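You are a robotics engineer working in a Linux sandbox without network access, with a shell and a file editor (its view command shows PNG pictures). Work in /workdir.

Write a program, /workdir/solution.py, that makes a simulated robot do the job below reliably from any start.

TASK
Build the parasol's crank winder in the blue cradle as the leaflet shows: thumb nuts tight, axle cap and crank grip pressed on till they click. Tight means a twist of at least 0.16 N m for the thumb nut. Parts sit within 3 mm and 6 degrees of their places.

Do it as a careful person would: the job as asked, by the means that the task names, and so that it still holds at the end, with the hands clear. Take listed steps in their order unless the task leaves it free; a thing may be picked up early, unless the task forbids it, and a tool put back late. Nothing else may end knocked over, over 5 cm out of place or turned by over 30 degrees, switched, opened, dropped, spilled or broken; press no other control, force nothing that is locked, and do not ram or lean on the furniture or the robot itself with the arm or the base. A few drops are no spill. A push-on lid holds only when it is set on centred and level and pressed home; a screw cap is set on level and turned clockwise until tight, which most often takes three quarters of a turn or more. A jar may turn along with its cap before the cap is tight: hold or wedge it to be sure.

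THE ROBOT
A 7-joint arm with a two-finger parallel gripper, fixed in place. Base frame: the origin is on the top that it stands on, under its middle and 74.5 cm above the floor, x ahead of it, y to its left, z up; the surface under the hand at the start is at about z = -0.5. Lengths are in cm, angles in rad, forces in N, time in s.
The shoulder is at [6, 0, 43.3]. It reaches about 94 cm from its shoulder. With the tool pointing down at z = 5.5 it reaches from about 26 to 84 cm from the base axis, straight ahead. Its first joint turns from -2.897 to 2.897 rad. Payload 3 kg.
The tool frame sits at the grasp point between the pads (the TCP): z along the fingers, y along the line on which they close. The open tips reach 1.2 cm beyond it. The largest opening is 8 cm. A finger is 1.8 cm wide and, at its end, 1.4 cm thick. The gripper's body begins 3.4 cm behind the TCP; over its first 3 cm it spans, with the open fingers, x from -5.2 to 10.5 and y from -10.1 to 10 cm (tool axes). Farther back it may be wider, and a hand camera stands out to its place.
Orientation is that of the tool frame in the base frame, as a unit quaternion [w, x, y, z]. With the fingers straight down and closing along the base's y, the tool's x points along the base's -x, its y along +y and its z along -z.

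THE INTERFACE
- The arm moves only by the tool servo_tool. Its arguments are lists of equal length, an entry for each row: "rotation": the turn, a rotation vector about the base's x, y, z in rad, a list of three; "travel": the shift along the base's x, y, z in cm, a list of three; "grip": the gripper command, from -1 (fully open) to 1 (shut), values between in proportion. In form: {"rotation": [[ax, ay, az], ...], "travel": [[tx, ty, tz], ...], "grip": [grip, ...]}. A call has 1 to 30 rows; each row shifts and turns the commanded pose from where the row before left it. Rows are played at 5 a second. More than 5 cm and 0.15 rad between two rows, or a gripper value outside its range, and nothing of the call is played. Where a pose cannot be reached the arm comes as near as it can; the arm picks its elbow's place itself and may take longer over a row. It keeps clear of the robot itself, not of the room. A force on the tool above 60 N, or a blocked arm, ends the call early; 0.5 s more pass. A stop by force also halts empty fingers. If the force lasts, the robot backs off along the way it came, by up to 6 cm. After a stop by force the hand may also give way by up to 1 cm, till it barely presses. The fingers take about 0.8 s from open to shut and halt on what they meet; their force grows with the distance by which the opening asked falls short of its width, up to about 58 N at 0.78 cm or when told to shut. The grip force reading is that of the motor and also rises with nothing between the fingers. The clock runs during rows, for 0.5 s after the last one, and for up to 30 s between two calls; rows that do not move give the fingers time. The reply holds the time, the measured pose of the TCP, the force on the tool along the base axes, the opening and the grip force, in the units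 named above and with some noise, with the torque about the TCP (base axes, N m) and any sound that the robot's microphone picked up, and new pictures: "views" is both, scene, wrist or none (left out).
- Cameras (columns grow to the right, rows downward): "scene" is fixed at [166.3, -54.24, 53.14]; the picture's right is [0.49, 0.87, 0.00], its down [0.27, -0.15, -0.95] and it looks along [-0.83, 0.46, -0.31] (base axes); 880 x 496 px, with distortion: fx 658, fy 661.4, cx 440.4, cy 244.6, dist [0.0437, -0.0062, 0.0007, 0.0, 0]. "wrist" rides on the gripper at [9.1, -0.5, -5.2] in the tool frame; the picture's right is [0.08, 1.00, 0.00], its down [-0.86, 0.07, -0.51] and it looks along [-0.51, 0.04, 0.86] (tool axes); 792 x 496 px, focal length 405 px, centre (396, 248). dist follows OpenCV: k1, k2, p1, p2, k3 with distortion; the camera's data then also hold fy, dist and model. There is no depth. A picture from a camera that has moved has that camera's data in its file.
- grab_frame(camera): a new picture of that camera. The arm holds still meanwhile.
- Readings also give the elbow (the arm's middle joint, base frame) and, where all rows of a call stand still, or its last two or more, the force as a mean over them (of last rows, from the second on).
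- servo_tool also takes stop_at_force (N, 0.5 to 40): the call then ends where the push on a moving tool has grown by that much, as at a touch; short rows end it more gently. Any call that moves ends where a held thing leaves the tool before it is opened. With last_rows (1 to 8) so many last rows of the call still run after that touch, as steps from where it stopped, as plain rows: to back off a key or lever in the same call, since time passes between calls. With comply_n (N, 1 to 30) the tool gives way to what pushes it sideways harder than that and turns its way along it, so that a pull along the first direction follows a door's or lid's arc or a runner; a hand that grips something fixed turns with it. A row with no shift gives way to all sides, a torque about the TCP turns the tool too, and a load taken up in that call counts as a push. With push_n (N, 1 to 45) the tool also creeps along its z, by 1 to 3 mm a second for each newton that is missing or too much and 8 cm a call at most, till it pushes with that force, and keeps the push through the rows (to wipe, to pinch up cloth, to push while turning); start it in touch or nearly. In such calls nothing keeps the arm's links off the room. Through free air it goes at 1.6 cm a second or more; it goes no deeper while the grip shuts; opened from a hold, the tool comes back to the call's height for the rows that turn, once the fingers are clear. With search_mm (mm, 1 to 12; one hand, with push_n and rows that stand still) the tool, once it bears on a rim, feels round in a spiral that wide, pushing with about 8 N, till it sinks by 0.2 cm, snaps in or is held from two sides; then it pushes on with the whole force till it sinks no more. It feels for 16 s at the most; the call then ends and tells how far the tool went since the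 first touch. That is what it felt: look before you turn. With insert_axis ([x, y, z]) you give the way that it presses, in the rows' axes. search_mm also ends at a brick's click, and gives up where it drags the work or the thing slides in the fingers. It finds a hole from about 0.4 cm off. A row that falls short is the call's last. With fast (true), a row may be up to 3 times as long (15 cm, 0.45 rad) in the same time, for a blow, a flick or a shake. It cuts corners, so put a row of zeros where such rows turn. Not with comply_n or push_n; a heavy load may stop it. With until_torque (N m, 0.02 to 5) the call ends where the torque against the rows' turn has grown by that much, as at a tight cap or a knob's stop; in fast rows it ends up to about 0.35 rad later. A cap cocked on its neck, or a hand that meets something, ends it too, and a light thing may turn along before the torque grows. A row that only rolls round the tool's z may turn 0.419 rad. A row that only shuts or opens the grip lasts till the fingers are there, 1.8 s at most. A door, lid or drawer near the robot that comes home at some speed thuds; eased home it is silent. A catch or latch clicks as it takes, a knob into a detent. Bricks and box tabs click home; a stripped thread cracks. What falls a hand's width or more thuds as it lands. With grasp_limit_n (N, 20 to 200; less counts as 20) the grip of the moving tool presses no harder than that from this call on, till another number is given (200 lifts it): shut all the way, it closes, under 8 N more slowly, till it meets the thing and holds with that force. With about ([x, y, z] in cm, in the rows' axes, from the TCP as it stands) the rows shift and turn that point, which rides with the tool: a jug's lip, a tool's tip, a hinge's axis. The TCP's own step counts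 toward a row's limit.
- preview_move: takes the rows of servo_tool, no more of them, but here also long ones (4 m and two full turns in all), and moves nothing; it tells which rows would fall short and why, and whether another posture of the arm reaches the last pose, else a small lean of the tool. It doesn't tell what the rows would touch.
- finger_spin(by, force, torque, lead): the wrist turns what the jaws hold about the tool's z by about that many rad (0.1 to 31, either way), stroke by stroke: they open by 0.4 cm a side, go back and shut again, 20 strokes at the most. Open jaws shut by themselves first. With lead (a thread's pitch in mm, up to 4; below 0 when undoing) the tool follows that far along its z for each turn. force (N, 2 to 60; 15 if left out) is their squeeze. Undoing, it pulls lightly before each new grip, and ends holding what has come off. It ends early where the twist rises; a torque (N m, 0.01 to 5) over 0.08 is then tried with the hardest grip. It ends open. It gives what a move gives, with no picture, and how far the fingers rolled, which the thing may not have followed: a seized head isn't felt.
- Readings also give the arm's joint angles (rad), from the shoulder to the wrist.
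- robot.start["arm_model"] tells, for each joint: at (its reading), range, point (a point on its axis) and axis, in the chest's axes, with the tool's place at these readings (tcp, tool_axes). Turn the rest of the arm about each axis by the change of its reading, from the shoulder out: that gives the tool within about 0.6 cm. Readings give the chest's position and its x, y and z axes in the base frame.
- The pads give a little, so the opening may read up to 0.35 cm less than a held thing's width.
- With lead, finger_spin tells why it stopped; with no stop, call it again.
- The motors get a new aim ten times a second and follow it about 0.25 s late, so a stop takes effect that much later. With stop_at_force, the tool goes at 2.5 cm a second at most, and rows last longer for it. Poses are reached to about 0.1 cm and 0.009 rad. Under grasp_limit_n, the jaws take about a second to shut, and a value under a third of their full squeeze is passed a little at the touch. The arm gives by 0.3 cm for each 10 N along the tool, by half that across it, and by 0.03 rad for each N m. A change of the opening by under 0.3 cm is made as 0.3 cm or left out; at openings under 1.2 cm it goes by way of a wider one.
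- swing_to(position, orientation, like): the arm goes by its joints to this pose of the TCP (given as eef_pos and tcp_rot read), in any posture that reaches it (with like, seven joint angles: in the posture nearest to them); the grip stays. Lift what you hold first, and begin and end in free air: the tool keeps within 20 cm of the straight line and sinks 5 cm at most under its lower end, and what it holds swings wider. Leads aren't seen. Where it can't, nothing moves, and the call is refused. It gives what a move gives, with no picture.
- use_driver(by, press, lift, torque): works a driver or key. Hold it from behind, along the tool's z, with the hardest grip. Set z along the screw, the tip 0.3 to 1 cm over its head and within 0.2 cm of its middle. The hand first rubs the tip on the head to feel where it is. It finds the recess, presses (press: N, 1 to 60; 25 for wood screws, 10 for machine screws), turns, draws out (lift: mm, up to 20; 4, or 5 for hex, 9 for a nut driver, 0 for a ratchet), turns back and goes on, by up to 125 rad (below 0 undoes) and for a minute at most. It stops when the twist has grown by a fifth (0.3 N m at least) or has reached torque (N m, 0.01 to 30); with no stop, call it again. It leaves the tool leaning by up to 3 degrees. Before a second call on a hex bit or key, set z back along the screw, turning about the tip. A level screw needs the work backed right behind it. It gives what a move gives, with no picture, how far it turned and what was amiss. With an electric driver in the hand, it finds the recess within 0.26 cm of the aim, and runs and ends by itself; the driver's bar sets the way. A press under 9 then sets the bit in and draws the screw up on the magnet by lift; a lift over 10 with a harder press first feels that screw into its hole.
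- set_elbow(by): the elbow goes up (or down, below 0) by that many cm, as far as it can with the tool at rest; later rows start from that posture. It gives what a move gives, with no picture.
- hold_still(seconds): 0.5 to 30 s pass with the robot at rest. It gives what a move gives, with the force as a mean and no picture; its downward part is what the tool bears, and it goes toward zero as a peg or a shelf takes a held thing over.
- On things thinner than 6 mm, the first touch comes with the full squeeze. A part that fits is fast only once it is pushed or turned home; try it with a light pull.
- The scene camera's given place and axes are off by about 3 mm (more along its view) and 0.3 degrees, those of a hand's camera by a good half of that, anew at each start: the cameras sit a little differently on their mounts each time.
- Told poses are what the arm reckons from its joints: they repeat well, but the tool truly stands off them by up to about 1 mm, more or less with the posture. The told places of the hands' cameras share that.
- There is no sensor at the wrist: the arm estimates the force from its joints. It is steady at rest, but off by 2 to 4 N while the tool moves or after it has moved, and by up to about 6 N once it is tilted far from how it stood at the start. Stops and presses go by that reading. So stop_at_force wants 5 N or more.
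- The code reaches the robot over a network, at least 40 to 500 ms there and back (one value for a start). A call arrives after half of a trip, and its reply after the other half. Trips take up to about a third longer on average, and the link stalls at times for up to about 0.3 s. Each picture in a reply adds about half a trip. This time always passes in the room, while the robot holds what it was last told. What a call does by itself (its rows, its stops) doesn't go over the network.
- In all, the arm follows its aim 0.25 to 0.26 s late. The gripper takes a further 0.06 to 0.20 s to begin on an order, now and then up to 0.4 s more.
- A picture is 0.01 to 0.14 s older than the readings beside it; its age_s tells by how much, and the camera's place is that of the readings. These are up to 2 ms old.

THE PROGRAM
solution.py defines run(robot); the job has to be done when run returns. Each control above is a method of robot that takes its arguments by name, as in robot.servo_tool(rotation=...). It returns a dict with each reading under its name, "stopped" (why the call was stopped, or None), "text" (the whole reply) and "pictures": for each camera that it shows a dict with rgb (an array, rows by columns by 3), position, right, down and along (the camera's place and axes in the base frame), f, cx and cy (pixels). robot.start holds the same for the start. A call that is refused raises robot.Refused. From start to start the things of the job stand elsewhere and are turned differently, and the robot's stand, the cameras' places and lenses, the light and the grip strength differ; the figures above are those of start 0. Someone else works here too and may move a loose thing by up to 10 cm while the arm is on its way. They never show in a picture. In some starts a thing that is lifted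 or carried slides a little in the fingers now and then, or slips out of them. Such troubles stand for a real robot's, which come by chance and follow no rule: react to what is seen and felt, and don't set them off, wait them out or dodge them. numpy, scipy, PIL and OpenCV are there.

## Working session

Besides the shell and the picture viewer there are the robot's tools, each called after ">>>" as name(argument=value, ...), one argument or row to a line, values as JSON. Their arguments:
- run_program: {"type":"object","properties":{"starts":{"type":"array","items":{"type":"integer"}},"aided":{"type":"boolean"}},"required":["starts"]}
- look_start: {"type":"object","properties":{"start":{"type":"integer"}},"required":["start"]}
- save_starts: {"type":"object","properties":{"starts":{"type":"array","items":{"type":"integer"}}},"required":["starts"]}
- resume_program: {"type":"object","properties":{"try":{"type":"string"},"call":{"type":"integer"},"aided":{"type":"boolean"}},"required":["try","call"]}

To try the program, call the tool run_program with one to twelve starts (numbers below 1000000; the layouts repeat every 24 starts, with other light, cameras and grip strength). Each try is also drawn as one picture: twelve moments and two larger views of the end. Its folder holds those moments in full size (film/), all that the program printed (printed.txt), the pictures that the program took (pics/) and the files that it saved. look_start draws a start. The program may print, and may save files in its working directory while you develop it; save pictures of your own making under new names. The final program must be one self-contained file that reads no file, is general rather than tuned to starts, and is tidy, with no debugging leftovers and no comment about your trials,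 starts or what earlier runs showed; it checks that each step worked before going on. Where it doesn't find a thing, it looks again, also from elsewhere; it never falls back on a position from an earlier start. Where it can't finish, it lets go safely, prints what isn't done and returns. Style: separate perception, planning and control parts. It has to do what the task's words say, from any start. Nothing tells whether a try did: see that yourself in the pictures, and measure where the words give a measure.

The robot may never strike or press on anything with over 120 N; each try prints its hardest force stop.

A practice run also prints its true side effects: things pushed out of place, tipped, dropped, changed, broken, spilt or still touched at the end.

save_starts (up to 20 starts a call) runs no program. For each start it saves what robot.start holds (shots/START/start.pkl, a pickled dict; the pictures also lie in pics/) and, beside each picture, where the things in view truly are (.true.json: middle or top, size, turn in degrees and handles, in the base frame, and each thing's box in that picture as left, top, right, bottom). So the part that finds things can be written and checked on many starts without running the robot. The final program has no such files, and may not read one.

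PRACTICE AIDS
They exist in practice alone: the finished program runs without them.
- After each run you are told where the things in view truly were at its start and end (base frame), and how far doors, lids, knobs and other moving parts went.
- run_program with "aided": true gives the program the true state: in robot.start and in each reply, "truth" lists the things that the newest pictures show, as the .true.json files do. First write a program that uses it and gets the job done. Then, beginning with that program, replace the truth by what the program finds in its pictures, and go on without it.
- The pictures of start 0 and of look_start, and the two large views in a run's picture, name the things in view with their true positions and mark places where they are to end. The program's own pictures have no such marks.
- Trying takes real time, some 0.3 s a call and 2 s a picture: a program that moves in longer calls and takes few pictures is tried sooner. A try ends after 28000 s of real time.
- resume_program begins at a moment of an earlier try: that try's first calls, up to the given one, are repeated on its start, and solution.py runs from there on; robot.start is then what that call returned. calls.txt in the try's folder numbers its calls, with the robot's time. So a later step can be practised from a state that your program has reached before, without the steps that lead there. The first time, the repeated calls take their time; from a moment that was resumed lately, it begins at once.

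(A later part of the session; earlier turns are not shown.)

```bash
cd /workdir && cat src/d_find.py src/b_parts.py
```

```text
# ======================================================================================
# Perception: finding things on the table
# ======================================================================================

TABLE_GUESS = -0.5
LYING, LEANING = leeway(height=0.06, tilt=0.005), leeway(height=0.5, tilt=0.2)


def best_fit(guesses, views, freedom, others=(), **options):
    return max((Fit(guess, views, freedom, others, **options) for guess in guesses), key=lambda fit: fit.support)


def pin_down(guesses, views, span, others=(), freedom=LYING):
    """The best fit among guesses that may be off by `span` and by a few degrees."""
    if span > 1:
        guesses, span = [body for _, body in sweep(guesses, views, span, others, keep=4, slack=3)], 0.5
    shape = guesses[0].shape
    turns = np.array([-1, 0, 1]) * min(0.12 / shape.radius, 0.1)
    guesses = [body.moved_to(body.pose.turned(UP * turn, about=body.middle)) for body in guesses for turn in turns]
    return best_fit([body for _, body in sweep(guesses, views, span, others)], views, freedom, others)


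def all_turns(shape, scale, rests, at, step=0.35):
    """A body at a place in each of these rests, turned all round by steps of about so many cm at its rim."""
    bodies = []
    for rest in rests:
        folds = shape.folds if abs(rest.axis[2]) > 0.99 else 1
        count = int(np.clip(2 * np.pi * shape.radius / step, 24, 90) / folds) if folds else 1
        bodies += [Body(shape, Pose.at(*at, 2 * np.pi * k / count / max(folds, 1)) @ Pose(rest.R, rest.t * scale), scale)
                   for k in range(count)]
    return bodies


def measure(body, views, others):
    """The best fit to close pictures of a thing that lies about where this body does, on whichever face."""
    at, span = (*body.middle[:2], body.lowest), 0.8 + 0.2 * body.radius
    fit = max((pin_down(all_turns(body.shape, body.scale, [rest], at), views, span, others, LYING)
               for rest in body.shape.rests), key=lambda fit: fit.score + 0.03 * (fit.body.tilt < 0.1))
    leaning = pin_down([body, fit.body], views, 0.5, others, LEANING)
    return leaning if leaning.score > fit.score + 0.06 else fit


def measure_held(body, view, others):
    """The fit of a part between the fingers, where it may have slid or swung."""
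    axes, pads = view.tool.R, view.tool([0, 0, 0.4])
    options = dict(axes=axes, tolerances=(5, 3, 2, 1.2, 0.8, 0.6))
    fit = Fit(body, [view], [0.1, 0.05, 0.05, 0.01, 0.03, 0.05, 1e-5], others, **options)
    swung = [body.moved_to(body.pose.turned(axes[:, 1] * angle * DEG, pads)) for angle in range(-30, 31, 3)]
    guesses = [guess for _, guess in sweep(swung, [view], 1.0, others, keep=5, slack=3, along=axes.T[::2])]
    slid = best_fit(guesses, [view], [0.3, 0.05, 0.3, 0.02, 0.1, 0.1, 1e-5], others, **options)
    return slid if slid.support > max(fit.support + 0.1, 0.4) else fit


def seat_camera(views, sideways):
    """Shifts the wrist camera's seat until the fingers show where they are; gives the shift (tool frame)."""
    across = (-0.3, 0, 0.3) if sideways else (0,)
    shifts = []
    for view in views:
        fingers = view.blockers[0]
        guesses = [fingers.moved_to(view.tool @ Pose(t=shift))
                   for shift in itertools.product(across, across, (-0.3, -0.15, 0, 0.15, 0.3))]
        fit = best_fit(guesses, [view], leeway(shift=0.3 if sideways else 0.03, height=0.3, turn=0),
                       axes=view.tool.R, tolerances=(5, 3, 2, 1, 0.7))
        shifts.append(-view.tool.inv(fit.body.pose.t))
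    shift = np.median(shifts, axis=0)
    view.mount.error = view.mount.error @ Pose(t=view.pose.R.T @ view.tool.R @ shift)
    return shift


def blue_patches(view, height):
    """The blue patches of a picture as rectangles at a height: pose, length and width, the largest first."""
    _, labels, stats, _ = cv2.connectedComponentsWithStats(view.paints["blue"])
    for k in np.argsort(-stats[1:, cv2.CC_STAT_AREA])[:5] + 1:
        points = view.at_height(np.argwhere(labels == k)[:, ::-1], height)
        (x, y), (a, b), angle = cv2.minAreaRect(points[:, :2].astype(np.float32))
        yield Pose.at(x, y, height - PLATE_TOP, (angle + 90 * (a < b)) * DEG), max(a, b), min(a, b)


def find_cradle(views, table):
    """The cradle, which also gives the table's height and the size of all parts; None if it isn't seen."""
    size = CRADLE.high - CRADLE.low
    guesses = [Body(CRADLE, pose, length / size[0] - 0.01)
               for view in views for rise in (-0.6, 0, 0.6)
               for pose, length, width in blue_patches(view, table + rise + PLATE_TOP)
               if abs(length / size[0] - 1) < 0.2 and abs(width / size[1] - length / size[0]) < 0.12]
    if not guesses:
        return None
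    guesses = [body for _, body in sweep(guesses, views, 0.6, keep=5)]
    fit = best_fit(guesses, views, leeway(height=1.0, size=0.05), tolerances=(4, 3, 2, 1.5, 1, 0.8))
    return fit.body if fit.support > 0.3 else None


def calibrate(cradle, views):
    """Refines the wrist camera's seat and the cradle together, from views all round it."""
    cradle = Fit(cradle, views, leeway(height=0.5, size=0.05), mount=views[0].mount).body
    shift = seat_camera(views, sideways=False)
    return Fit(cradle.moved_to(cradle.pose.shifted(-UP * shift[2])), views, leeway(height=0.5, size=0.05),
               mount=views[0].mount, tolerances=(1, 0.6, 0.6))


def find_leaflet(views, cradle):
    """The leaflet, which stands facing one long side of the cradle; None if it isn't seen."""
    guesses = [Body(LEAFLET, cradle.pose @ Pose.at(yaw=side + yaw) @ Pose.at(x, y), size)
               for side in (0, np.pi) for yaw in np.arange(-18, 19, 4) * DEG
               for x in (-9, -3, 3, 9) for y in (16, 22) for size in (0.95, 1.02, 1.09, 1.16)]
    guesses = [body for _, body in sweep(guesses, views, 4, keep=8, slack=5)]
    fit = best_fit(guesses, views, leeway(shift=3, size=0.1), tolerances=(8, 6, 4, 3, 2, 1.5, 1))
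    return fit.body if fit.support > 0.35 else None


class Scene:
    """What is known of the table: the fixed things, the loose parts, and those already built in."""

    def __init__(self):
        self.cradle = self.leaflet = None
        self.loose, self.built = [], []
        self.mirages = []  # bodies that are known not to be there

    @property
    def table(self):
        return self.cradle.pose.t[2] if self.cradle else TABLE_GUESS

    @property
    def scale(self):
        return self.cradle.scale

    def bodies(self, but=()):
        return [b for b in (self.cradle, self.leaflet, *self.loose, *self.built) if b and b not in but]

    def fixed(self, shape):
        return next(body for body in (self.cradle, *self.built) if body.shape is shape)

    def admits(self, body):
        """Whether a body could be there: not inside known ones, nor where it was looked for in vain."""
        points = body(body.shape.bulk)
        return (sum(other.shape.holds(other.local(points)).mean() for other in self.around(body)) < 0.15
                and all(np.linalg.norm(m.middle - body.middle) > 1.5 for m in self.mirages if m.shape is body.shape))

    def replace(self, old, new):
        self.cradle = new if old is self.cradle else self.cradle
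        self.loose, self.built = ([new if b is old else b for b in bodies] for bodies in (self.loose, self.built))
        return new

    def around(self, body):
        """The other bodies that may hide a part of this one."""
        return [b for b in self.bodies([body]) if flat_distance(b.middle, body.middle) < b.radius + body.radius + 8]


class Search:
    """Finds things that lie on the table: paint tells where to look, edges tell what lies there."""

    CELL = 0.25
    HEIGHTS = (0.6,)

    def __init__(self, views, scene, centre, reach, possible):
        self.views, self.scene, self.possible = views, scene, possible
        marks = np.arange(-reach, reach, self.CELL)
        z, x, y = np.meshgrid(scene.table + np.array(self.HEIGHTS), centre[0] + marks, centre[1] + marks, indexing="ij")
        self.grid = np.stack([x, y, z], -1).reshape(-1, len(marks), 3)
        self.pixels = [view.project(self.grid).astype(np.float32) for view in views]
        self.weights = [np.float32(np.minimum(40 / np.linalg.norm(self.grid - view.pose.t, axis=2), 1.5) ** 3)
                        for view in views]

    def ignored(self, shape):
        """The bodies whose pixels say nothing about where the shape is."""
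        return self.scene.bodies()

    def spots(self, shape, count):
        """The places, best first, where most views show the shape's paint."""
        votes, weights = 0, 0.15
        for view, pixels, weight in zip(self.views, self.pixels, self.weights):
            free = 1 - view.covered_by([*self.ignored(shape), *view.blockers])
            weight = weight * cv2.remap(free, pixels, None, cv2.INTER_NEAREST)
            votes += weight * cv2.remap(view.paints[shape.paint], pixels, None, cv2.INTER_LINEAR) / 255
            weights += weight
        width, votes = min(shape.high[:2] - shape.low[:2]) / self.CELL, votes / weights
        votes = cv2.GaussianBlur(votes, (0, 0), 0.3 * width) - 0.6 * cv2.GaussianBlur(votes, (0, 0), width)
        layers, apart = votes.reshape(len(self.HEIGHTS), -1, votes.shape[1]), int(1.5 * width)
        peaks = votes == ndimage.maximum_filter(layers, (3, apart, apart)).reshape(votes.shape)
        peaks &= (votes > 0.08) & self.possible(self.grid)
        return self.grid[peaks][np.argsort(-votes[peaks])[:count]]

    def sightings(self, shape, count):
        """For each likely spot: the spot, the nearest views that show it, and the bodies round it."""
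        known = self.scene.bodies()
        for spot in self.spots(shape, count):
            views = [view for view in self.views if view.shows(spot, [*known, *view.blockers])[0]
                     and view.frames(view.project(spot), 0.6 * shape.radius / view.pixel_size(spot))]
            if views:
                yield (spot, sorted(views, key=lambda view: view.pixel_size(spot))[:4],
                       [body for body in known if flat_distance(body.middle, spot) < body.radius + 8])

    def fits(self, shape):
        sightings = list(self.sightings(shape, 8))
        for rests, (spot, views, near) in itertools.product((shape.rests[:1], shape.rests[1:]), sightings):
            guesses = all_turns(shape, self.scene.scale, rests, (*spot[:2], self.scene.table))
            yield pin_down(guesses, views, 0.2 + 0.85 * shape.radius, near)

    def find(self, shape, least=0.34, sure=0.47):
        """The best fit of a shape where nothing is known to be, or None."""
        found = None
        for fit in self.fits(shape):
            if fit.score > least and self.possible(fit.body.middle) and self.scene.admits(fit.body):
                least, found = fit.score, fit
            if least >= sure:
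                break
        return found


class FallenSearch(Search):
    """Finds a thing that has come to lie on or against others."""

    HEIGHTS = (0.8, 1.6, 2.4, 3.4, 4.6, 5.8, 7.0, 8.4, 10.0)

    def ignored(self, shape):
        return [body for body in self.scene.bodies() if body.shape.paint in (shape.paint, None)]

    def fits(self, shape):
        for spot, views, near in self.sightings(shape, 4):
            guesses = [body.moved_to(body.pose.shifted(spot - body.middle))
                       for body in all_turns(shape, self.scene.scale, shape.leanings, spot, step=1.2)]
            guesses = [body for _, body in sweep(guesses, views[:1], 0.7 * shape.radius, near, keep=60, slack=3)]
            sight = unit(spot - views[0].pose.t)
            guesses = [body for _, body in sweep(guesses, views, 2.5, near, keep=12, slack=3, along=[sight])]
            yield max((Fit(body, views, LEANING, near, tolerances=(6, 4, 3, 2, 1.2, 0.8, 0.6)) for body in guesses),
                      key=lambda fit: fit.score)
# ======================================================================================
# Drawings of the parts, at nominal size; each stands on z = 0 as it does in the winder
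# ======================================================================================

PLATE_TOP = 0.8
AXLE_AT, PAWL_AT, STUDS_AT = (-0.6, 0.0), (3.0, 0.9), ((-5.6, 0.0), (5.6, 0.0))
CRANK_THROW = 5.2
LEAFLET_LEAN = 30 * DEG


def arc(radius, start, end, at=(0, 0), count=36):
    angles = np.linspace(start, end, count)
    return np.c_[np.cos(angles), np.sin(angles)] * radius + at


def bore(radius, mouth, z0, z1, at=(0, 0)):
    return lathe([(radius, z0), (radius, z1 - mouth + radius), (mouth, z1)], at, hole=True)


def socket(radius, depth):
    return lathe([(radius + 0.12, 0), (radius, 0.12), (radius, depth)], hole=True)


def pin(radius, z0, z1, at=(0, 0)):
    return lathe([(radius, z0), (radius, z1 - 0.1), (radius - 0.1, z1)], at)


def hex_hole(height):
    return hexagon([(1.1, 0), (1.1, height)], hole=True)


def slab(x, y, height, bevel=0.09):
    return Solid([(rectangle(d - x, x - d, d - y, y - d), z) for d, z in ((bevel, 0), (0, bevel), (0, height))])


def cradle_stop(x0, x1, y0, y1, ramp):
    """A block whose inner side slopes back by `ramp` (x, y) toward its top."""
    foot, top = rectangle(x0, x1, y0, y1), rectangle(x0 + ramp[0], x1, y0 + ramp[1], y1)
    return [Solid([(side * foot, PLATE_TOP), (side * foot, 1.52), (side * top, 1.95)]) for side in (1, -1)]


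def leaflet_panel(x0, x1, up0, up1, proud=0.02, steps=2):
    """A rectangle on the leaflet, given across and up its leaning face."""
    return Solid([(rectangle(x0, x1, y, y + 0.1), 0.45 + up * np.cos(LEAFLET_LEAN))
                  for up in np.linspace(up0, up1, steps) for y in [up * np.sin(LEAFLET_LEAN) - proud]])


@lru_cache(maxsize=8)
def jaws(opening):
    """The gripper's fingers at an opening, in the tool frame."""
    tip = [(0.875, -0.65)] + [(0.435 + 0.44 * np.cos(a), 0.67 + 0.44 * np.sin(a)) for a in np.arange(5) * 20 * DEG]
    pieces = [[(rectangle(-x, x, y0, y1), z) for x, z in tip] for y0, y1 in ((0.02, 0.975), (0.975, 1.47))]
    pieces.append([(rectangle(-1.13, 1.13, 1.89, 2.69), -2.7), (rectangle(-0.88, 0.88, 0.85, 1.6), -0.65)])
    return Shape(*[Solid([(side * (outline + (0, opening / 2)), z) for outline, z in piece])
                   for piece in pieces for side in (1, -1)])


CRADLE = Shape(
    slab(9.5, 5.49, PLATE_TOP),
    *cradle_stop(3.92, 5.7, 2.88, 3.66, (0, 0.28)), *cradle_stop(-5.7, -3.92, 2.88, 3.66, (0, 0.28)),
    *cradle_stop(6.88, 7.66, -1.39, 1.39, (0.28, 0)),
    *[lathe([(0.39, PLATE_TOP), (0.39, PLATE_TOP + 0.1)], (x, y)) for x in (-8.62, 8.62) for y in (-4.61, 4.61)],
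    folds=2, paint="blue")
CASE = Shape(
    slab(6.8, 2.8, 1.4), prism(rectangle(-6.49, 6.49, -2.49, 2.49), 0.6, 1.4, hole=True),
    lathe([(1.35, 0.6), (1.35, 1.4)], AXLE_AT), bore(0.925, 1.045, 0.6, 1.4, AXLE_AT),
    *[lathe([(0.555, 0.6), (0.555, 5.1)], at) for at in STUDS_AT], *[pin(0.295, 5.1, 6.5, at) for at in STUDS_AT],
    prism(rectangle(2.12, 4.09, -1.1, 1.79), 0.6, 3.61), pin(0.295, 3.61, 4.76, PAWL_AT),
    *[lathe([(0.17, 3.61), (0.17, 4.19)], (x, -0.7)) for x in (2.4, 3.6)],
    paint="green")
HOOD = Shape(
    prism(rectangle(-6.8, 6.8, -2.8, 2.8), 0, 4.0), prism(rectangle(-6.5, 6.5, -2.5, 2.5), 0, 3.7, hole=True),
    lathe([(1.395, 4.0), (1.395, 4.9)], AXLE_AT), bore(0.92, 1.04, 3.7, 4.9, AXLE_AT),
    *[lathe([(0.39, 3.7), (0.39, 4.0)], at, hole=True) for at in STUDS_AT],
    prism([(1.5, -0.28), (2.85, -0.28), (2.85, -0.91), (4.1, 0), (2.85, 0.91), (2.85, 0.28), (1.5, 0.28)], 3.8, 4.01),
    paint="green")
BUSH = Shape(
    lathe([(0.78, 0), (0.9, 0.12), (0.9, 0.8), (1.25, 0.8), (1.25, 1.4)]), bore(0.635, 0.735, 0, 1.4),
    folds=0, paint="brass")
AXLE = Shape(hexagon([(1.04, 0), (1.04, 6.98), (0.84, 7.15)]), pin(0.4, 7.1, 8.2), folds=6, paint="pale")
BLOCK = Shape(
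    prism(rectangle(-3, 3, -2.5, 2.5), 0, 2.6), lathe([(0.68, 0.4), (0.68, 2.6)], hole=True), folds=2, paint="wood")
SPOOL = Shape(
    lathe([(2.0, 0), (2.0, 0.25), (1.85, 0.25), (1.85, 1.35), (2.0, 1.35), (2.0, 1.6)]), hex_hole(1.6),
    folds=6, reversible=True, paint="black")
RATCHET = Shape(
    prism([r * heading((30 * k + lead) * DEG)[:2] for k in range(12) for r, lead in ((1.805, -3), (1.515, 0))], 0, 0.7),
    lathe([(1.1, 0.7), (1.1, 1.3)]), hex_hole(1.3), folds=6, paint="pale")
PAWL = Shape(
    prism(np.r_[arc(0.76, -1.2, np.pi + 1.2), [(-0.275, -1.99), (0.275, -1.99)]], 0, 1.1),
    prism([(-1.84, 0.09), (-1.84, -0.09), (-0.6, -0.43), (-0.6, 0.43)], 0, 0.68), bore(0.325, 0.45, 0, 1.1),
    paint="red")
NUT = Shape(
    lathe([(1.05, 0), (1.11, 0.06), (1.11, 1.23), (1.04, 1.3)]), bore(0.33, 0.455, 0, 1.3),
    folds=0, reversible=True, paint="black")
CRANK = Shape(
    prism(np.r_[arc(1.255, 0.66, 2 * np.pi - 0.66), arc(0.7, -np.pi / 2, np.pi / 2, (5.23, 0), 12)], 0, 1.0),
    pin(0.35, 1.0, 2.8, (CRANK_THROW, 0)), hex_hole(1.0), paint="pale")
CAP = Shape(lathe([(1.0, 0), (1.0, 1.17), (0.7, 1.5)]), socket(0.41, 1.0), folds=0, paint="red")
GRIP = Shape(
    lathe([(0.79, 0), (0.89, 0.1), (0.915, 1.75), (1.19, 2.65), (1.19, 3.1), (0.79, 3.5)]),
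    socket(0.36, 1.9), folds=0, paint="black")
LEAFLET = Shape(
    leaflet_panel(-20.03, 20.03, 0, 28.65, proud=0, steps=30),
    leaflet_panel(8.2, 18.56, 1.33, 7.32), leaflet_panel(9.7, 17.08, 2.83, 5.81), cell=0.2)
```

```bash
cd /workdir && cat src/c_fit.py; cat dev/dbg.py dev/rec.py dev/lg dev/brief dev/off.py dev/resurvey.py
```

```text
# ======================================================================================
# Perception: matching drawings to pictures
# ======================================================================================

HUES = {  # hue from, hue to (degrees), least saturation
    "red": (-35, 29, 0.3), "wood": (18, 52, 0.18), "brass": (35, 72, 0.35),
    "green": (95, 165, 0.16), "blue": (-175, -100, 0.2)}


class Mount:
    """How a camera truly sits, against its told pose."""

    def __init__(self):
        self.error = Pose()


class View:
    """A picture, its camera, and the bodies (such as fingers) known to stand in it."""

    DIRECTIONS = 12

    def __init__(self, picture, mount, tool=None, blockers=()):
        self.rgb = np.ascontiguousarray(picture["rgb"], np.uint8)
        axes = np.column_stack([picture[name] for name in ("right", "down", "along")])
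        self.told = Pose(Rotation.from_matrix(axes).as_matrix(), picture["position"])
        self.focal = np.array([picture["f"], picture.get("fy", picture["f"])], float)
        self.centre = np.array([picture["cx"], picture["cy"]], float) - 0.5
        self.distortion = np.array(picture.get("dist", (0, 0)), float)[:2]
        self.size = np.array(self.rgb.shape[1::-1])
        self.mount, self.tool, self.blockers = mount, tool, list(blockers)
        self._edge_maps = {}

    @property
    def pose(self):
        return self.told @ self.mount.error

    def to_camera(self, points):
        pose = self.pose
        return (np.asarray(points, float) - pose.t) @ pose.R

    def project(self, points):
        seen = self.to_camera(points)
        flat = np.clip(seen[..., :2] / np.maximum(seen[..., 2:], 1e-3), -20, 20)
        r2 = (flat ** 2).sum(-1, keepdims=True)
        return flat * (1 + r2 * (self.distortion[0] + np.minimum(r2, 1) * self.distortion[1])) * self.focal + self.centre

    def at_height(self, pixels, z):
        """Where the rays through these pixels come down to a height."""
        flat = (np.asarray(pixels, float) - self.centre) / self.focal
        r2 = (flat ** 2).sum(-1, keepdims=True)
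        flat = flat / (1 + r2 * (self.distortion[0] + r2 * self.distortion[1]))
        pose = self.pose
        rays = np.concatenate([flat, np.ones_like(r2)], -1) @ pose.R.T
        return pose.t + rays * (z - pose.t[2]) / np.minimum(rays[..., 2:], -1e-3)

    def frames(self, pixels, margin=4):
        return ((pixels >= margin) & (pixels <= self.size - 1 - margin)).all(-1)

    def pixel_size(self, point):
        return max(self.to_camera(point)[2], 3.0) / self.focal[0]

    def shows(self, points, bodies=()):
        """Which points are in the picture and not hidden."""
        points, eye = np.atleast_2d(points), self.pose.t
        shown = self.frames(self.project(points))
        rays = unit(points - eye)
        for body in bodies:
            offset = body.middle - eye
            near = np.flatnonzero(shown & (offset @ offset - (rays @ offset) ** 2 < body.radius ** 2))
            if len(near):
                shown[near] = ~body.shape.hides(body.local(points[near]), body.local(eye))
        return shown

    def covered_by(self, bodies, margin=4):
        """A mask of the pixels that these bodies take up."""
        mask = np.zeros(self.rgb.shape[:2], np.uint8)
        for body in bodies:
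            for solid in body.shape.solids:
                corners = body(solid.rings.reshape(-1, 3))
                corners = corners[self.to_camera(corners)[:, 2] > 1]
                if len(corners) > 2:
                    cv2.fillConvexPoly(mask, cv2.convexHull(np.round(self.project(corners)).astype(np.int32)), 1)
        return cv2.dilate(mask, np.ones((2 * margin + 1,) * 2, np.uint8))

    @cached_property
    def paints(self):
        """For each paint, how much each pixel looks like it (0 to 255), judged against the grey of the table."""
        colour = np.log(cv2.GaussianBlur(self.rgb, (0, 0), 0.8) + np.float32(8))
        tint = cv2.transform(colour, np.array([[1, -0.5, -0.5], [0, 0.866, -0.866], [1 / 3] * 3], np.float32))
        coarse = np.ascontiguousarray(tint[4::8, 4::8])
        grey = np.zeros(2)
        for reach in (0.35, 0.2, 0.12):
            plain = np.linalg.norm(coarse[..., :2] - grey, axis=2) < reach
            grey = np.median(coarse[plain][:, :2], axis=0) if plain.any() else grey
        chroma = tint[..., :2] - grey.astype(np.float32)
        hue, saturation = np.arctan2(chroma[..., 1], chroma[..., 0]) / DEG, np.linalg.norm(chroma, axis=2)
        masks = {paint: (hue > low) & (hue < high) & (saturation > least) for paint, (low, high, least) in HUES.items()}
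        table = np.where(plain, coarse[..., 2], np.percentile(coarse[..., 2], 60))
        lightness = tint[..., 2] - cv2.resize(ndimage.median_filter(table, 21), tuple(self.size))
        masks["black"] = np.clip(-lightness / 0.25 - 0.4, 0, 1) * (saturation < 0.2)
        edgy = cv2.morphologyEx(self.edge_maps(2).max(0), cv2.MORPH_CLOSE, np.ones((11, 11), np.uint8))
        masks["pale"] = np.clip(edgy / 160, 0, 1) * (saturation < 0.25)
        return {paint: (255 * mask).astype(np.uint8) for paint, mask in masks.items()}

    @cached_property
    def gradients(self):
        """Colour slopes along columns and rows, in units of the picture's grain."""
        mix = np.array([[0.33, 0.45, 0.22], [0.5, -0.5, 0], [0.22, 0.22, -0.44]], np.float32)
        image = cv2.GaussianBlur(cv2.transform(np.log(self.rgb + np.float32(30)), mix), (0, 0), 0.8)
        across = cv2.Scharr(image, cv2.CV_32F, 1, 0) / 32
        down = cv2.Scharr(image, cv2.CV_32F, 0, 1) / 32
        grain = max(1.5 * float(np.median(np.linalg.norm(across[::3, ::3], axis=2))), 0.002)
        return across / grain, down / grain

    def edge_maps(self, slack):
        """For each direction, how sure an edge lies within `slack` pixels (0 to 255)."""
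        if slack not in self._edge_maps:
            across, down = self.gradients
            xx, xy, yy = (np.einsum("ijk,ijk->ij", a, b) for a, b in ((across, across), (across, down), (down, down)))
            xx, xy, yy = (cv2.GaussianBlur(a, (0, 0), 0.7) for a in (xx, xy, yy))
            strength = np.sqrt(np.sqrt((xx - yy) ** 2 + 4 * xy ** 2))
            ridge = np.maximum(strength - cv2.blur(strength, (9, 9)) * 0.7, 0)
            sure = ridge ** 2 / (ridge ** 2 + 2.0 ** 2)
            direction = np.round(np.arctan2(2 * xy, xx - yy) / (2 * np.pi) * 256).astype(int).astype(np.uint8)
            maps = []
            for k in range(self.DIRECTIONS):
                off = wrap((np.arange(256) / 256 - k / self.DIRECTIONS) * np.pi, np.pi)
                layer = sure * cv2.LUT(direction, (255 * np.exp(-0.5 * (off / (15 * DEG)) ** 2)).astype(np.float32))
                disc = cv2.getStructuringElement(cv2.MORPH_ELLIPSE, (2 * slack + 1,) * 2)
                maps.append(cv2.GaussianBlur(cv2.dilate(layer.astype(np.uint8), disc), (0, 0), 0.5 * slack + 0.2))
            self._edge_maps[slack] = np.array(maps)
        return self._edge_maps[slack]


class Contour:
    """The points of a body's edges that a view should show."""

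    def __init__(self, body, view, others=(), spacing=2.5):
        self.view = view
        self.edge, self.share = body.shape.contour(
            body.local(view.pose.t), spacing * view.pixel_size(body.middle) / body.scale)
        start, end = body.shape.edges[self.edge, 0], body.shape.edges[self.edge, 1]
        points = start + (end - start) * self.share[:, None]
        blockers = [blocker for blocker in view.blockers if blocker.shape is not body.shape]
        shown = view.shows(body(points), [body, *others, *blockers]) if len(points) else np.zeros(0, bool)
        self.edge, self.share, self.points = self.edge[shown], self.share[shown], points[shown]
        self.pixels = view.project(body(self.points))
        self.tangents = unit(view.project(body(self.points + 0.01 * unit(end - start)[shown])) - self.pixels)
        self.normals = self.tangents[:, ::-1] * (1, -1)

    def __len__(self):
        return len(self.points)

    def find_edges(self, reach):
        """The picture's strongest edges across the contour: their offsets in pixels, and strengths."""
        steps = np.arange(-reach, reach + 0.01, 0.5)
        line = self.pixels[:, None] + self.normals[:, None] * steps[:, None]
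        across, down = (
            sum(cv2.remap(slopes, (line + self.tangents[:, None] * side).astype(np.float32), None, cv2.INTER_CUBIC)
                for side in (-1.2, 0, 1.2)) / 3
            for slopes in self.view.gradients)

        def slope(way):
            return np.linalg.norm(across * way[:, None, :1] + down * way[:, None, 1:], axis=2)

        strength = slope(self.normals)
        before, here, after = strength[:, :-2], strength[:, 1:-1], strength[:, 2:]
        peak = (here > before) & (here >= after) & (here > 2 * slope(self.tangents)[:, 1:-1])
        offsets = steps[1:-1] + 0.25 * (before - after) / np.minimum(before - 2 * here + after, -1e-9)
        best = np.argsort(-here * peak, axis=1)[:, :4]
        return np.take_along_axis(offsets * peak, best, 1), np.take_along_axis(here * peak, best, 1)

    def match(self, reach, tolerance):
        """For each point, the offset to its likeliest edge and how much that counts (0 to 1)."""
        offsets, strengths = self.find_edges(reach)
        best = np.argmax(strengths / (1 + (offsets / (1.5 * tolerance)) ** 2) ** 2, axis=1)[:, None]
        offset, strength = (np.take_along_axis(a, best, 1)[:, 0] for a in (offsets, strengths))
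        return offset, strength ** 4 / (strength ** 4 + 3.0 ** 4) / (1 + (offset / (2 * tolerance)) ** 2) ** 2

    def pull(self, world_points):
        """How the offset across the contour grows, in pixels, as each point moves in the base frame."""
        seen = self.view.to_camera(world_points)
        flat = self.normals * self.view.focal / seen[:, 2:]
        return np.c_[flat, -(flat * seen[:, :2]).sum(1) / seen[:, 2]] @ self.view.pose.R.T


def paint_share(body, views, others=()):
    """How much of what the views should show of a body has its paint."""
    points, values = body(body.shape.bulk), []
    for view in views:
        blockers = [blocker for blocker in view.blockers if blocker.shape is not body.shape]
        columns, rows = np.round(view.project(points[view.shows(points, [*others, *blockers])])).astype(int).T
        values.extend(view.paints[body.shape.paint][rows, columns] / 255)
    return float(np.mean(values)) if values else 0.0


def leeway(shift=1.0, height=0.03, tilt=0.0, turn=0.3, size=0.0):
    """How far a fit may expect a body to be off: shifts, turns and size, as standard deviations."""
    return np.maximum([shift, shift, height, tilt, tilt, turn, size], 1e-5)


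class Fit:
    """A body's pose refined until its edges lie on those of the pictures.

    With `mount`, the error of that camera's seat is refined along with it; the views must then be
    from well-spread tool poses, each of which may be a little off by itself.
    """

    PIXEL_NOISE = 1.5
    MOUNT_LEEWAY = np.repeat([0.05, 0.15 * DEG], 3)
    POSTURE_LEEWAY = 0.015

    def __init__(self, body, views, freedom, others=(), mount=None, axes=None, tolerances=(3, 2, 1.2, 0.8, 0.6, 0.6)):
        self.body, self.views, self.others, self.mount = body, views, others, mount
        self.axes = np.eye(3) if axes is None else axes
        spread = np.array(freedom, float)
        if mount:
            spread = np.r_[spread, self.MOUNT_LEEWAY, np.full(3 * len(views), self.POSTURE_LEEWAY)]
        self.moved = np.zeros(len(spread))
        for tolerance in tolerances:
            rows, offsets, weights = self._measure(tolerance)
            self.count = len(weights)
            self.support = float(weights.mean()) if self.count else 0.0
            weights = weights / self.PIXEL_NOISE ** 2
            covariance = np.linalg.inv((rows.T * weights) @ rows + np.diag(spread ** -2))
            self._apply(covariance @ ((rows.T * weights) @ offsets - self.moved / spread ** 2))

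    @cached_property
    def score(self):
        """How sure it is, by edges and by paint, that the body is there (0 to 1)."""
        in_sight = self.count * self.views[0].pixel_size(self.body.middle) / self.body.radius / 2
        painted = min(0.4 + 1.2 * paint_share(self.body, self.views, self.others), 1.0)
        mirrors = self.body.shape.paint == "pale"  # bare metal takes on the colours round it
        return self.support * min(1.0, in_sight) * (0.85 if mirrors else painted)

    def _measure(self, tolerance):
        rows, offsets, weights = [np.zeros((0, len(self.moved)))], [[]], [[]]
        for k, view in enumerate(self.views):
            own = slice(13 + 3 * k, 16 + 3 * k)
            body = self.body.moved_to(self.body.pose.shifted(self.moved[own])) if self.mount else self.body
            contour = Contour(body, view, self.others)
            if len(contour) < 5:
                continue
            offset, weight = contour.match(2 * tolerance + 2, tolerance)
            points = body(contour.points)
            pull, arms = contour.pull(points), points - body.middle
            row = np.zeros((len(contour), len(self.moved)))
            row[:, :7] = np.c_[pull @ self.axes, np.cross(arms, pull) @ self.axes,
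                               ((points - body.pose.t) * pull).sum(1)]
            if self.mount:
                seen_pull = pull @ view.pose.R
                row[:, 7:13] = -np.c_[seen_pull, np.cross(view.to_camera(points), seen_pull)]
                row[:, own] = pull
            rows.append(row), offsets.append(offset), weights.append(weight)
        return np.concatenate(rows), np.concatenate(offsets), np.concatenate(weights)

    def _apply(self, step):
        self.moved += step
        pose = self.body.pose.turned(self.axes @ step[3:6], about=self.body.middle).shifted(self.axes @ step[:3])
        self.body = Body(self.body.shape, pose, self.body.scale * (1 + step[6]))
        if self.mount:
            self.mount.error = self.mount.error @ Pose(rotation(step[10:13]), step[7:10])


def sweep(guesses, views, span, others=(), keep=3, slack=2, along=(X_AXIS, Y_AXIS)):
    """Slides each guessed body along these directions by up to `span`; gives the best (score, body) pairs."""
    pixel = min(view.pixel_size(guesses[0].middle) for view in views)
    marks = np.arange(-span, span + 1e-9, max(slack * pixel, span / 25))
    shifts = np.array(list(itertools.product(marks - marks.mean(), repeat=len(along))))
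    found = []
    for body in guesses:
        total, count = np.zeros(len(shifts)), 0
        for view in views:
            contour = Contour(body, view, others, spacing=max(2.0, body.radius / view.pixel_size(body.middle) / 9))
            if len(contour) < 8:
                continue
            slide = shifts @ (view.project(body.middle + along) - view.project(body.middle))
            layer = np.round(np.arctan2(contour.normals[:, 1], contour.normals[:, 0]) / np.pi * View.DIRECTIONS)
            spots = np.round(contour.pixels).astype(int) @ (1, view.size[0])
            spots += layer.astype(int) % View.DIRECTIONS * view.size.prod()
            steps = np.round(slide).astype(int) @ (1, view.size[0])
            total += view.edge_maps(slack).take(spots[:, None] + steps, mode="clip").sum(0)
            count += len(contour)
        best = np.argmax(total)
        found.append((total[best] / 255 / (count + 5), body.moved_to(body.pose.shifted(shifts[best] @ along))))
    return sorted(found, key=lambda pair: -pair[0])[:keep]
def _f(x): return '%.2f'%x if isinstance(x,(float,np.floating)) else ' '.join(map(_f,x)) if isinstance(x,tuple) else str(x)
def note(*a): print('[%d p%d]'%(REC.n,REC.np),*map(_f,a))
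def pp(p): return '%s r%s'%(p.t.round(2),(rotation_vector(p.R)/DEG).round(1))
SHAPES=dict(CASE=CASE,HOOD=HOOD,BLOCK=BLOCK,BUSH=BUSH,CAP=CAP,PAWL=PAWL,SPOOL=SPOOL,GRIP=GRIP,NUT=NUT,RATCHET=RATCHET,CRANK=CRANK,AXLE=AXLE,CRADLE=CRADLE,LEAFLET=LEAFLET)
def nm(s): return [k for k,v in SHAPES.items() if v is s][0]
def dump(job):
    e=lambda b:(nm(b.shape),rotation_vector(b.pose.R).tolist(),b.pose.t.tolist(),float(b.scale)); s=job.scene; a=job.arm
    st=dict(cradle=e(s.cradle),leaflet=e(s.leaflet),loose=[e(b) for b in s.loose],built=[e(b) for b in s.built],held=a.held and e(a.held),width=float(a.width),mount=(rotation_vector(a.mount.error.R).tolist(),a.mount.error.t.tolist()),aim=(rotation_vector(a.aim.R).tolist(),a.aim.t.tolist()),places=np.array(job.places).tolist(),last=None if job.last_seen is None else job.last_seen.tolist())
    n=len(REC.calls)-1+globals().get('BASE',0); open('state_%d.txt'%n,'w').write(repr(st)); return 'STATE %d'%n
if 'STATE' in globals():
    def _restore(job,st=STATE):
        d=lambda e:Body(SHAPES[e[0]],Pose(rotation(e[1]),e[2]),e[3]); s=job.scene; a=job.arm
        s.cradle,s.leaflet,s.loose,s.built=d(st['cradle']),d(st['leaflet']),[d(e) for e in st['loose']],[d(e) for e in st['built']]
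        a.held=st['held'] and d(st['held']); a.width=st['width']; a.mount.error=Pose(rotation(st['mount'][0]),st['mount'][1]); a.aim=Pose(rotation(st['aim'][0]),st['aim'][1])
        job.places=list(np.array(st['places'])); job.last_seen=st['last'] and np.array(st['last']); return True
    Builder.survey=_restore
# ---- development recorder ----
import pickle as _pk, time as _tm, sys as _sys, traceback as _tb
class _Rec:
    def __init__(s,robot):
        s._r=robot; s.start=robot.start; s.Refused=robot.Refused; s.calls=[('start',{},s._strip(robot.start))]; s.f=open('calls_log.txt','w'); s.truth=robot.start.get('truth'); s.n=0; s.np=0
    def _strip(s,r):
        r=dict(r); r['pictures']={k:{**p,'rgb':cv2.imencode('.png',p['rgb'],[cv2.IMWRITE_PNG_COMPRESSION,1])[1]} for k,p in (r.get('pictures') or {}).items()}; return r
    def __getattr__(s,name):
        fn=getattr(s._r,name)
        def call(**kw):
            r=fn(**kw); s.calls.append((name,kw,s._strip(r))); s.truth=r.get('truth') or s.truth
            if name=='grab_frame': s.np+=1
            if 'eef_pos' in r:
                s.n+=1
                opt={k:v for k,v in kw.items() if k not in('travel','rotation','grip')}
                extra=[l for l in r['text'].split('\n') if l.split(':')[0] not in ('time','eef_pos','tcp_rot','contact_force','mean force','wrist_torque','opening','gripper_force','joint angles','elbow','chest position','chest axes',"joints allow a turn about the tool's z of")]
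                print(s.n,name[:6],r['time'],np.sum(kw['travel'],0).round(2).tolist() if 'travel' in kw else '',opt or '','->',r['eef_pos'],'F',r.get('mean force',r['contact_force']),'Tz',r['wrist_torque'][2],'op',r['opening'],r['gripper_force'],*extra,file=s.f,flush=True)
            elif name=='preview_move' and 'short' in r['text']: print('  preview',r['text'],file=s.f,flush=True)
            elif name=='grab_frame': print('  pic',s.np,kw['camera'],file=s.f,flush=True)
            return r
        return call
_run=run
def run(robot):
    global REC
    REC=_Rec(robot); keep=_sys.stdout; _sys.stdout=open('log.txt','w',buffering=1); t0=_tm.time(); c0=_tm.process_time()
    np.set_printoptions(suppress=True,precision=3,linewidth=200)
    try: _run(REC)
    except BaseException: _tb.print_exc(file=_sys.stdout)
    print('real %.0f cpu %.0f pics %d'%(_tm.time()-t0,_tm.process_time()-c0,REC.np))
    _sys.stdout=keep
    _pk.dump(REC.calls,open('calls.pkl','wb'))
    print(''.join(open('log.txt').readlines()[-2:])[-250:])
#!/bin/bash
# show log of the newest (or given) run
d=${1:-$(ls /workdir/runs | sort | tail -1)}
sed 's/  */ /g;s/\[ /[/g;s/ \]/]/g;s/\([^0-9]\)0\./\1./g' /workdir/runs/$d/log.txt | cut -c1-180
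#!/usr/bin/env python3
# condensed log: only unusual lines
import sys,re,glob,os
def num(s): return [float(x) for x in re.findall(r'-?\d+\.?\d*',s)]
for a in sys.argv[1:]:
  for d in sorted(glob.glob('/workdir/runs/%03d*'%int(a))):
    print('##',os.path.basename(d)); step=''; shown=True; prev=''
    for l in open(d+'/log.txt'):
        l=l.rstrip(); m=re.match(r'\[\d+ p\d+\] +(\S+) (.*)',l); show=True
        if m:
            k,r=m.groups(); v=num(r)
            if k=='=====':
                name=r.split(' STATE')[0]; step='' if 'survey' in l else l; shown=not step; prev=name; continue
            if k=="search": show=bool(step) or "None" in r or v[0]<0.44
            elif k=='cradle': show=v[0]<0.6
            elif k=='measure': show=v[1]<0.5 or max(map(abs,v[2:5]))>0.25
            elif k=='direct': show=False
            elif k=='aside': l=l[:l.index('aside')+5]+' tilt %.0f'%v[6]
            elif k=='closed': show=not -0.36<v[0]-v[1]<0.1 or max(map(abs,v[2:5]))>0.15
            elif k=='down': show=abs(v[2])>0.2
            elif k=='held': show=v[0]<0.5 or max(map(abs,v[2:5]))>0.2 or max(map(abs,v[5:7]))>2
            elif k=='host': show=v[0]<0.4 or max(map(abs,v[2:5]))>0.16 or max(map(abs,v[5:8]))>2
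            elif k=='lowered': show=False; low=l
            elif k=='searched': l=low+' | '+l
            elif k=='twirled': show=v[1]<12 or abs(v[0]-0.6)>0.15
            elif k=='check': show=v[1]<0.42 or max(map(abs,v[9:12]))>0.16
            elif k=='press': show='False' in r
            elif k=='push': show=False
            elif k=='swing': show=abs(v[0])>2
        if show:
            if not shown: l=step.split('=====')[1].replace('STATE','S')+': '+l; shown=True
            print(re.sub(r'(?<![0-9])0\.','.',re.sub(r' +',' ',l).replace('[ ','[').replace(' ]',']'))[:190])
    for l in open(d+'/calls_log.txt'):
        m=re.search(r'heard: (\w+)',l)
        if m: print('  call',l.split()[0],m.group(0),end=';')
    print()
from lib import *
SHAPES=dict(CASE=CASE,HOOD=HOOD,BLOCK=BLOCK,BUSH=BUSH,CAP=CAP,PAWL=PAWL,SPOOL=SPOOL,GRIP=GRIP,NUT=NUT,RATCHET=RATCHET,CRANK=CRANK,AXLE=AXLE,CRADLE=CRADLE,LEAFLET=LEAFLET)
def nm(b): return [k for k,v in SHAPES.items() if v is b.shape][0]
def pp(p): return '%s r%s'%(p.t.round(3),(rotation_vector(p.R)/DEG).round(1))
def state(run,n):
    st=eval(open(f'/workdir/runs/{run}/state_{n}.txt').read()); s=Scene(); d=lambda e:Body(SHAPES[e[0]],Pose(rotation(e[1]),e[2]),e[3])
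    s.cradle,s.leaflet,s.loose,s.built=d(st['cradle']),d(st['leaflet']),[d(e) for e in st['loose']],[d(e) for e in st['built']]
    m=Mount(); m.error=Pose(rotation(st['mount'][0]),st['mount'][1]); return s,m,st['held'] and d(st['held'])
exec(open("lib.py").read()); exec(open("off.py").read().replace("from lib import *",""))
import types
def note(*a): pass
for run in sys.argv[1:]:
    import glob,re
    n=min(int(re.findall(r'state_(\d+)',f)[0]) for f in glob.glob(f'/workdir/runs/{run}/state_*.txt'))
    s,m,_=state(run,n); L=calls(run); npic=sum(c[0]=='grab_frame' for c in L[:n+1])
    W,_=views_of(run,m,pick=range(3,npic+1)); old=s.loose; s.loose=[]
    job=Scout.__new__(Scout); job.scene=s; job.planner=GraspPlanner(L[0][2]); job.arm=types.SimpleNamespace(load=[])
    out=[]
    def note(*a): out.append('%s %s'%(a[2],'%.2f'%a[3][0] if isinstance(a[3],tuple) else a[3]))
    _nm=nm; nm=lambda sh:[k for k,v in SHAPES.items() if v is sh][0]
    t=time.time(); job.search(W,s.cradle.middle,60); nm=_nm
    print(run,round(time.time()-t),out,max(min(np.linalg.norm(b.middle-o.middle) for o in old if o.shape is b.shape) for b in s.loose).round(2))
```

```bash
cd /workdir && dev/lg 031_start2 | grep -n "STATE 373" ; dev/lg 031_start2 | sed -n '/STATE 373/,$p' | head -30; awk '$1>=415 && $1<=436' runs/031_start2/calls_log.txt | cut -c1-420
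```

```text
100:[207 p72] ===== first thumb nut STATE 373
[207 p72] ===== first thumb nut STATE 373
[212 p75] search Search NUT .71 [21.59 -30.72 -.63] r[-. -. -.8]
[215 p77] measure .70 .70 moved [.02 . -.] tilt .06 low .12
[215 p77] direct [. -. 1.41] r[-127.2 -127.2 -.1] tilt .00 [19. -41.46 5.56] r[. . -68.2]
[221 p78] closed 2.07 want 2.23 [.11 -.02 .] r[-. .1 .2]
[222 p79] held .78 226 [-. . .01] r[-.1 .2 -.1]
[222 p79] host CASE .62 274 [.03 .03 .01] r[. . .1]
[228 p79] lowered [-.02 .04 .6] drop .00 False
[244 p79] twirled .60 12
first thumb nut: it has not come tight
[246 p79] ===== first thumb nut STATE 431
[249 p80] measure .63 .63 moved [.08 -.09 -.42] tilt 1.36 low 6.47
first thumb nut: no clear route was found
[249 p80] ===== first thumb nut STATE 527
[251 p81] measure .68 .68 moved [-. . -.05] tilt .04 low 6.45
first thumb nut: no clear route was found
[251 p81] ===== first thumb nut STATE 621
[253 p82] measure .67 .67 moved [-. . -.01] tilt .03 low 6.44
first thumb nut: no clear route was found
[253 p82] ===== first thumb nut STATE 715
[255 p83] measure .67 .67 moved [-. . -.01] tilt .03 low 6.43
first thumb nut: no clear route was found
[255 p83] ===== first thumb nut STATE 809
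[257 p84] measure .66 .66 moved [-. . -.01] tilt .02 low 6.43
first thumb nut: no clear route was found
[257 p84] ===== first thumb nut STATE 903
[259 p85] measure .66 .66 moved [-. . -.] tilt .02 low 6.42
first thumb nut: no clear route was found
Stopped: gave up on the first thumb nut. Not fitted: ['first thumb nut', 'second thumb nut', 'upper bush', 'crank arm', 'axle cap', 'crank grip']
[259 p85] ===== withdrawal STATE 997
```

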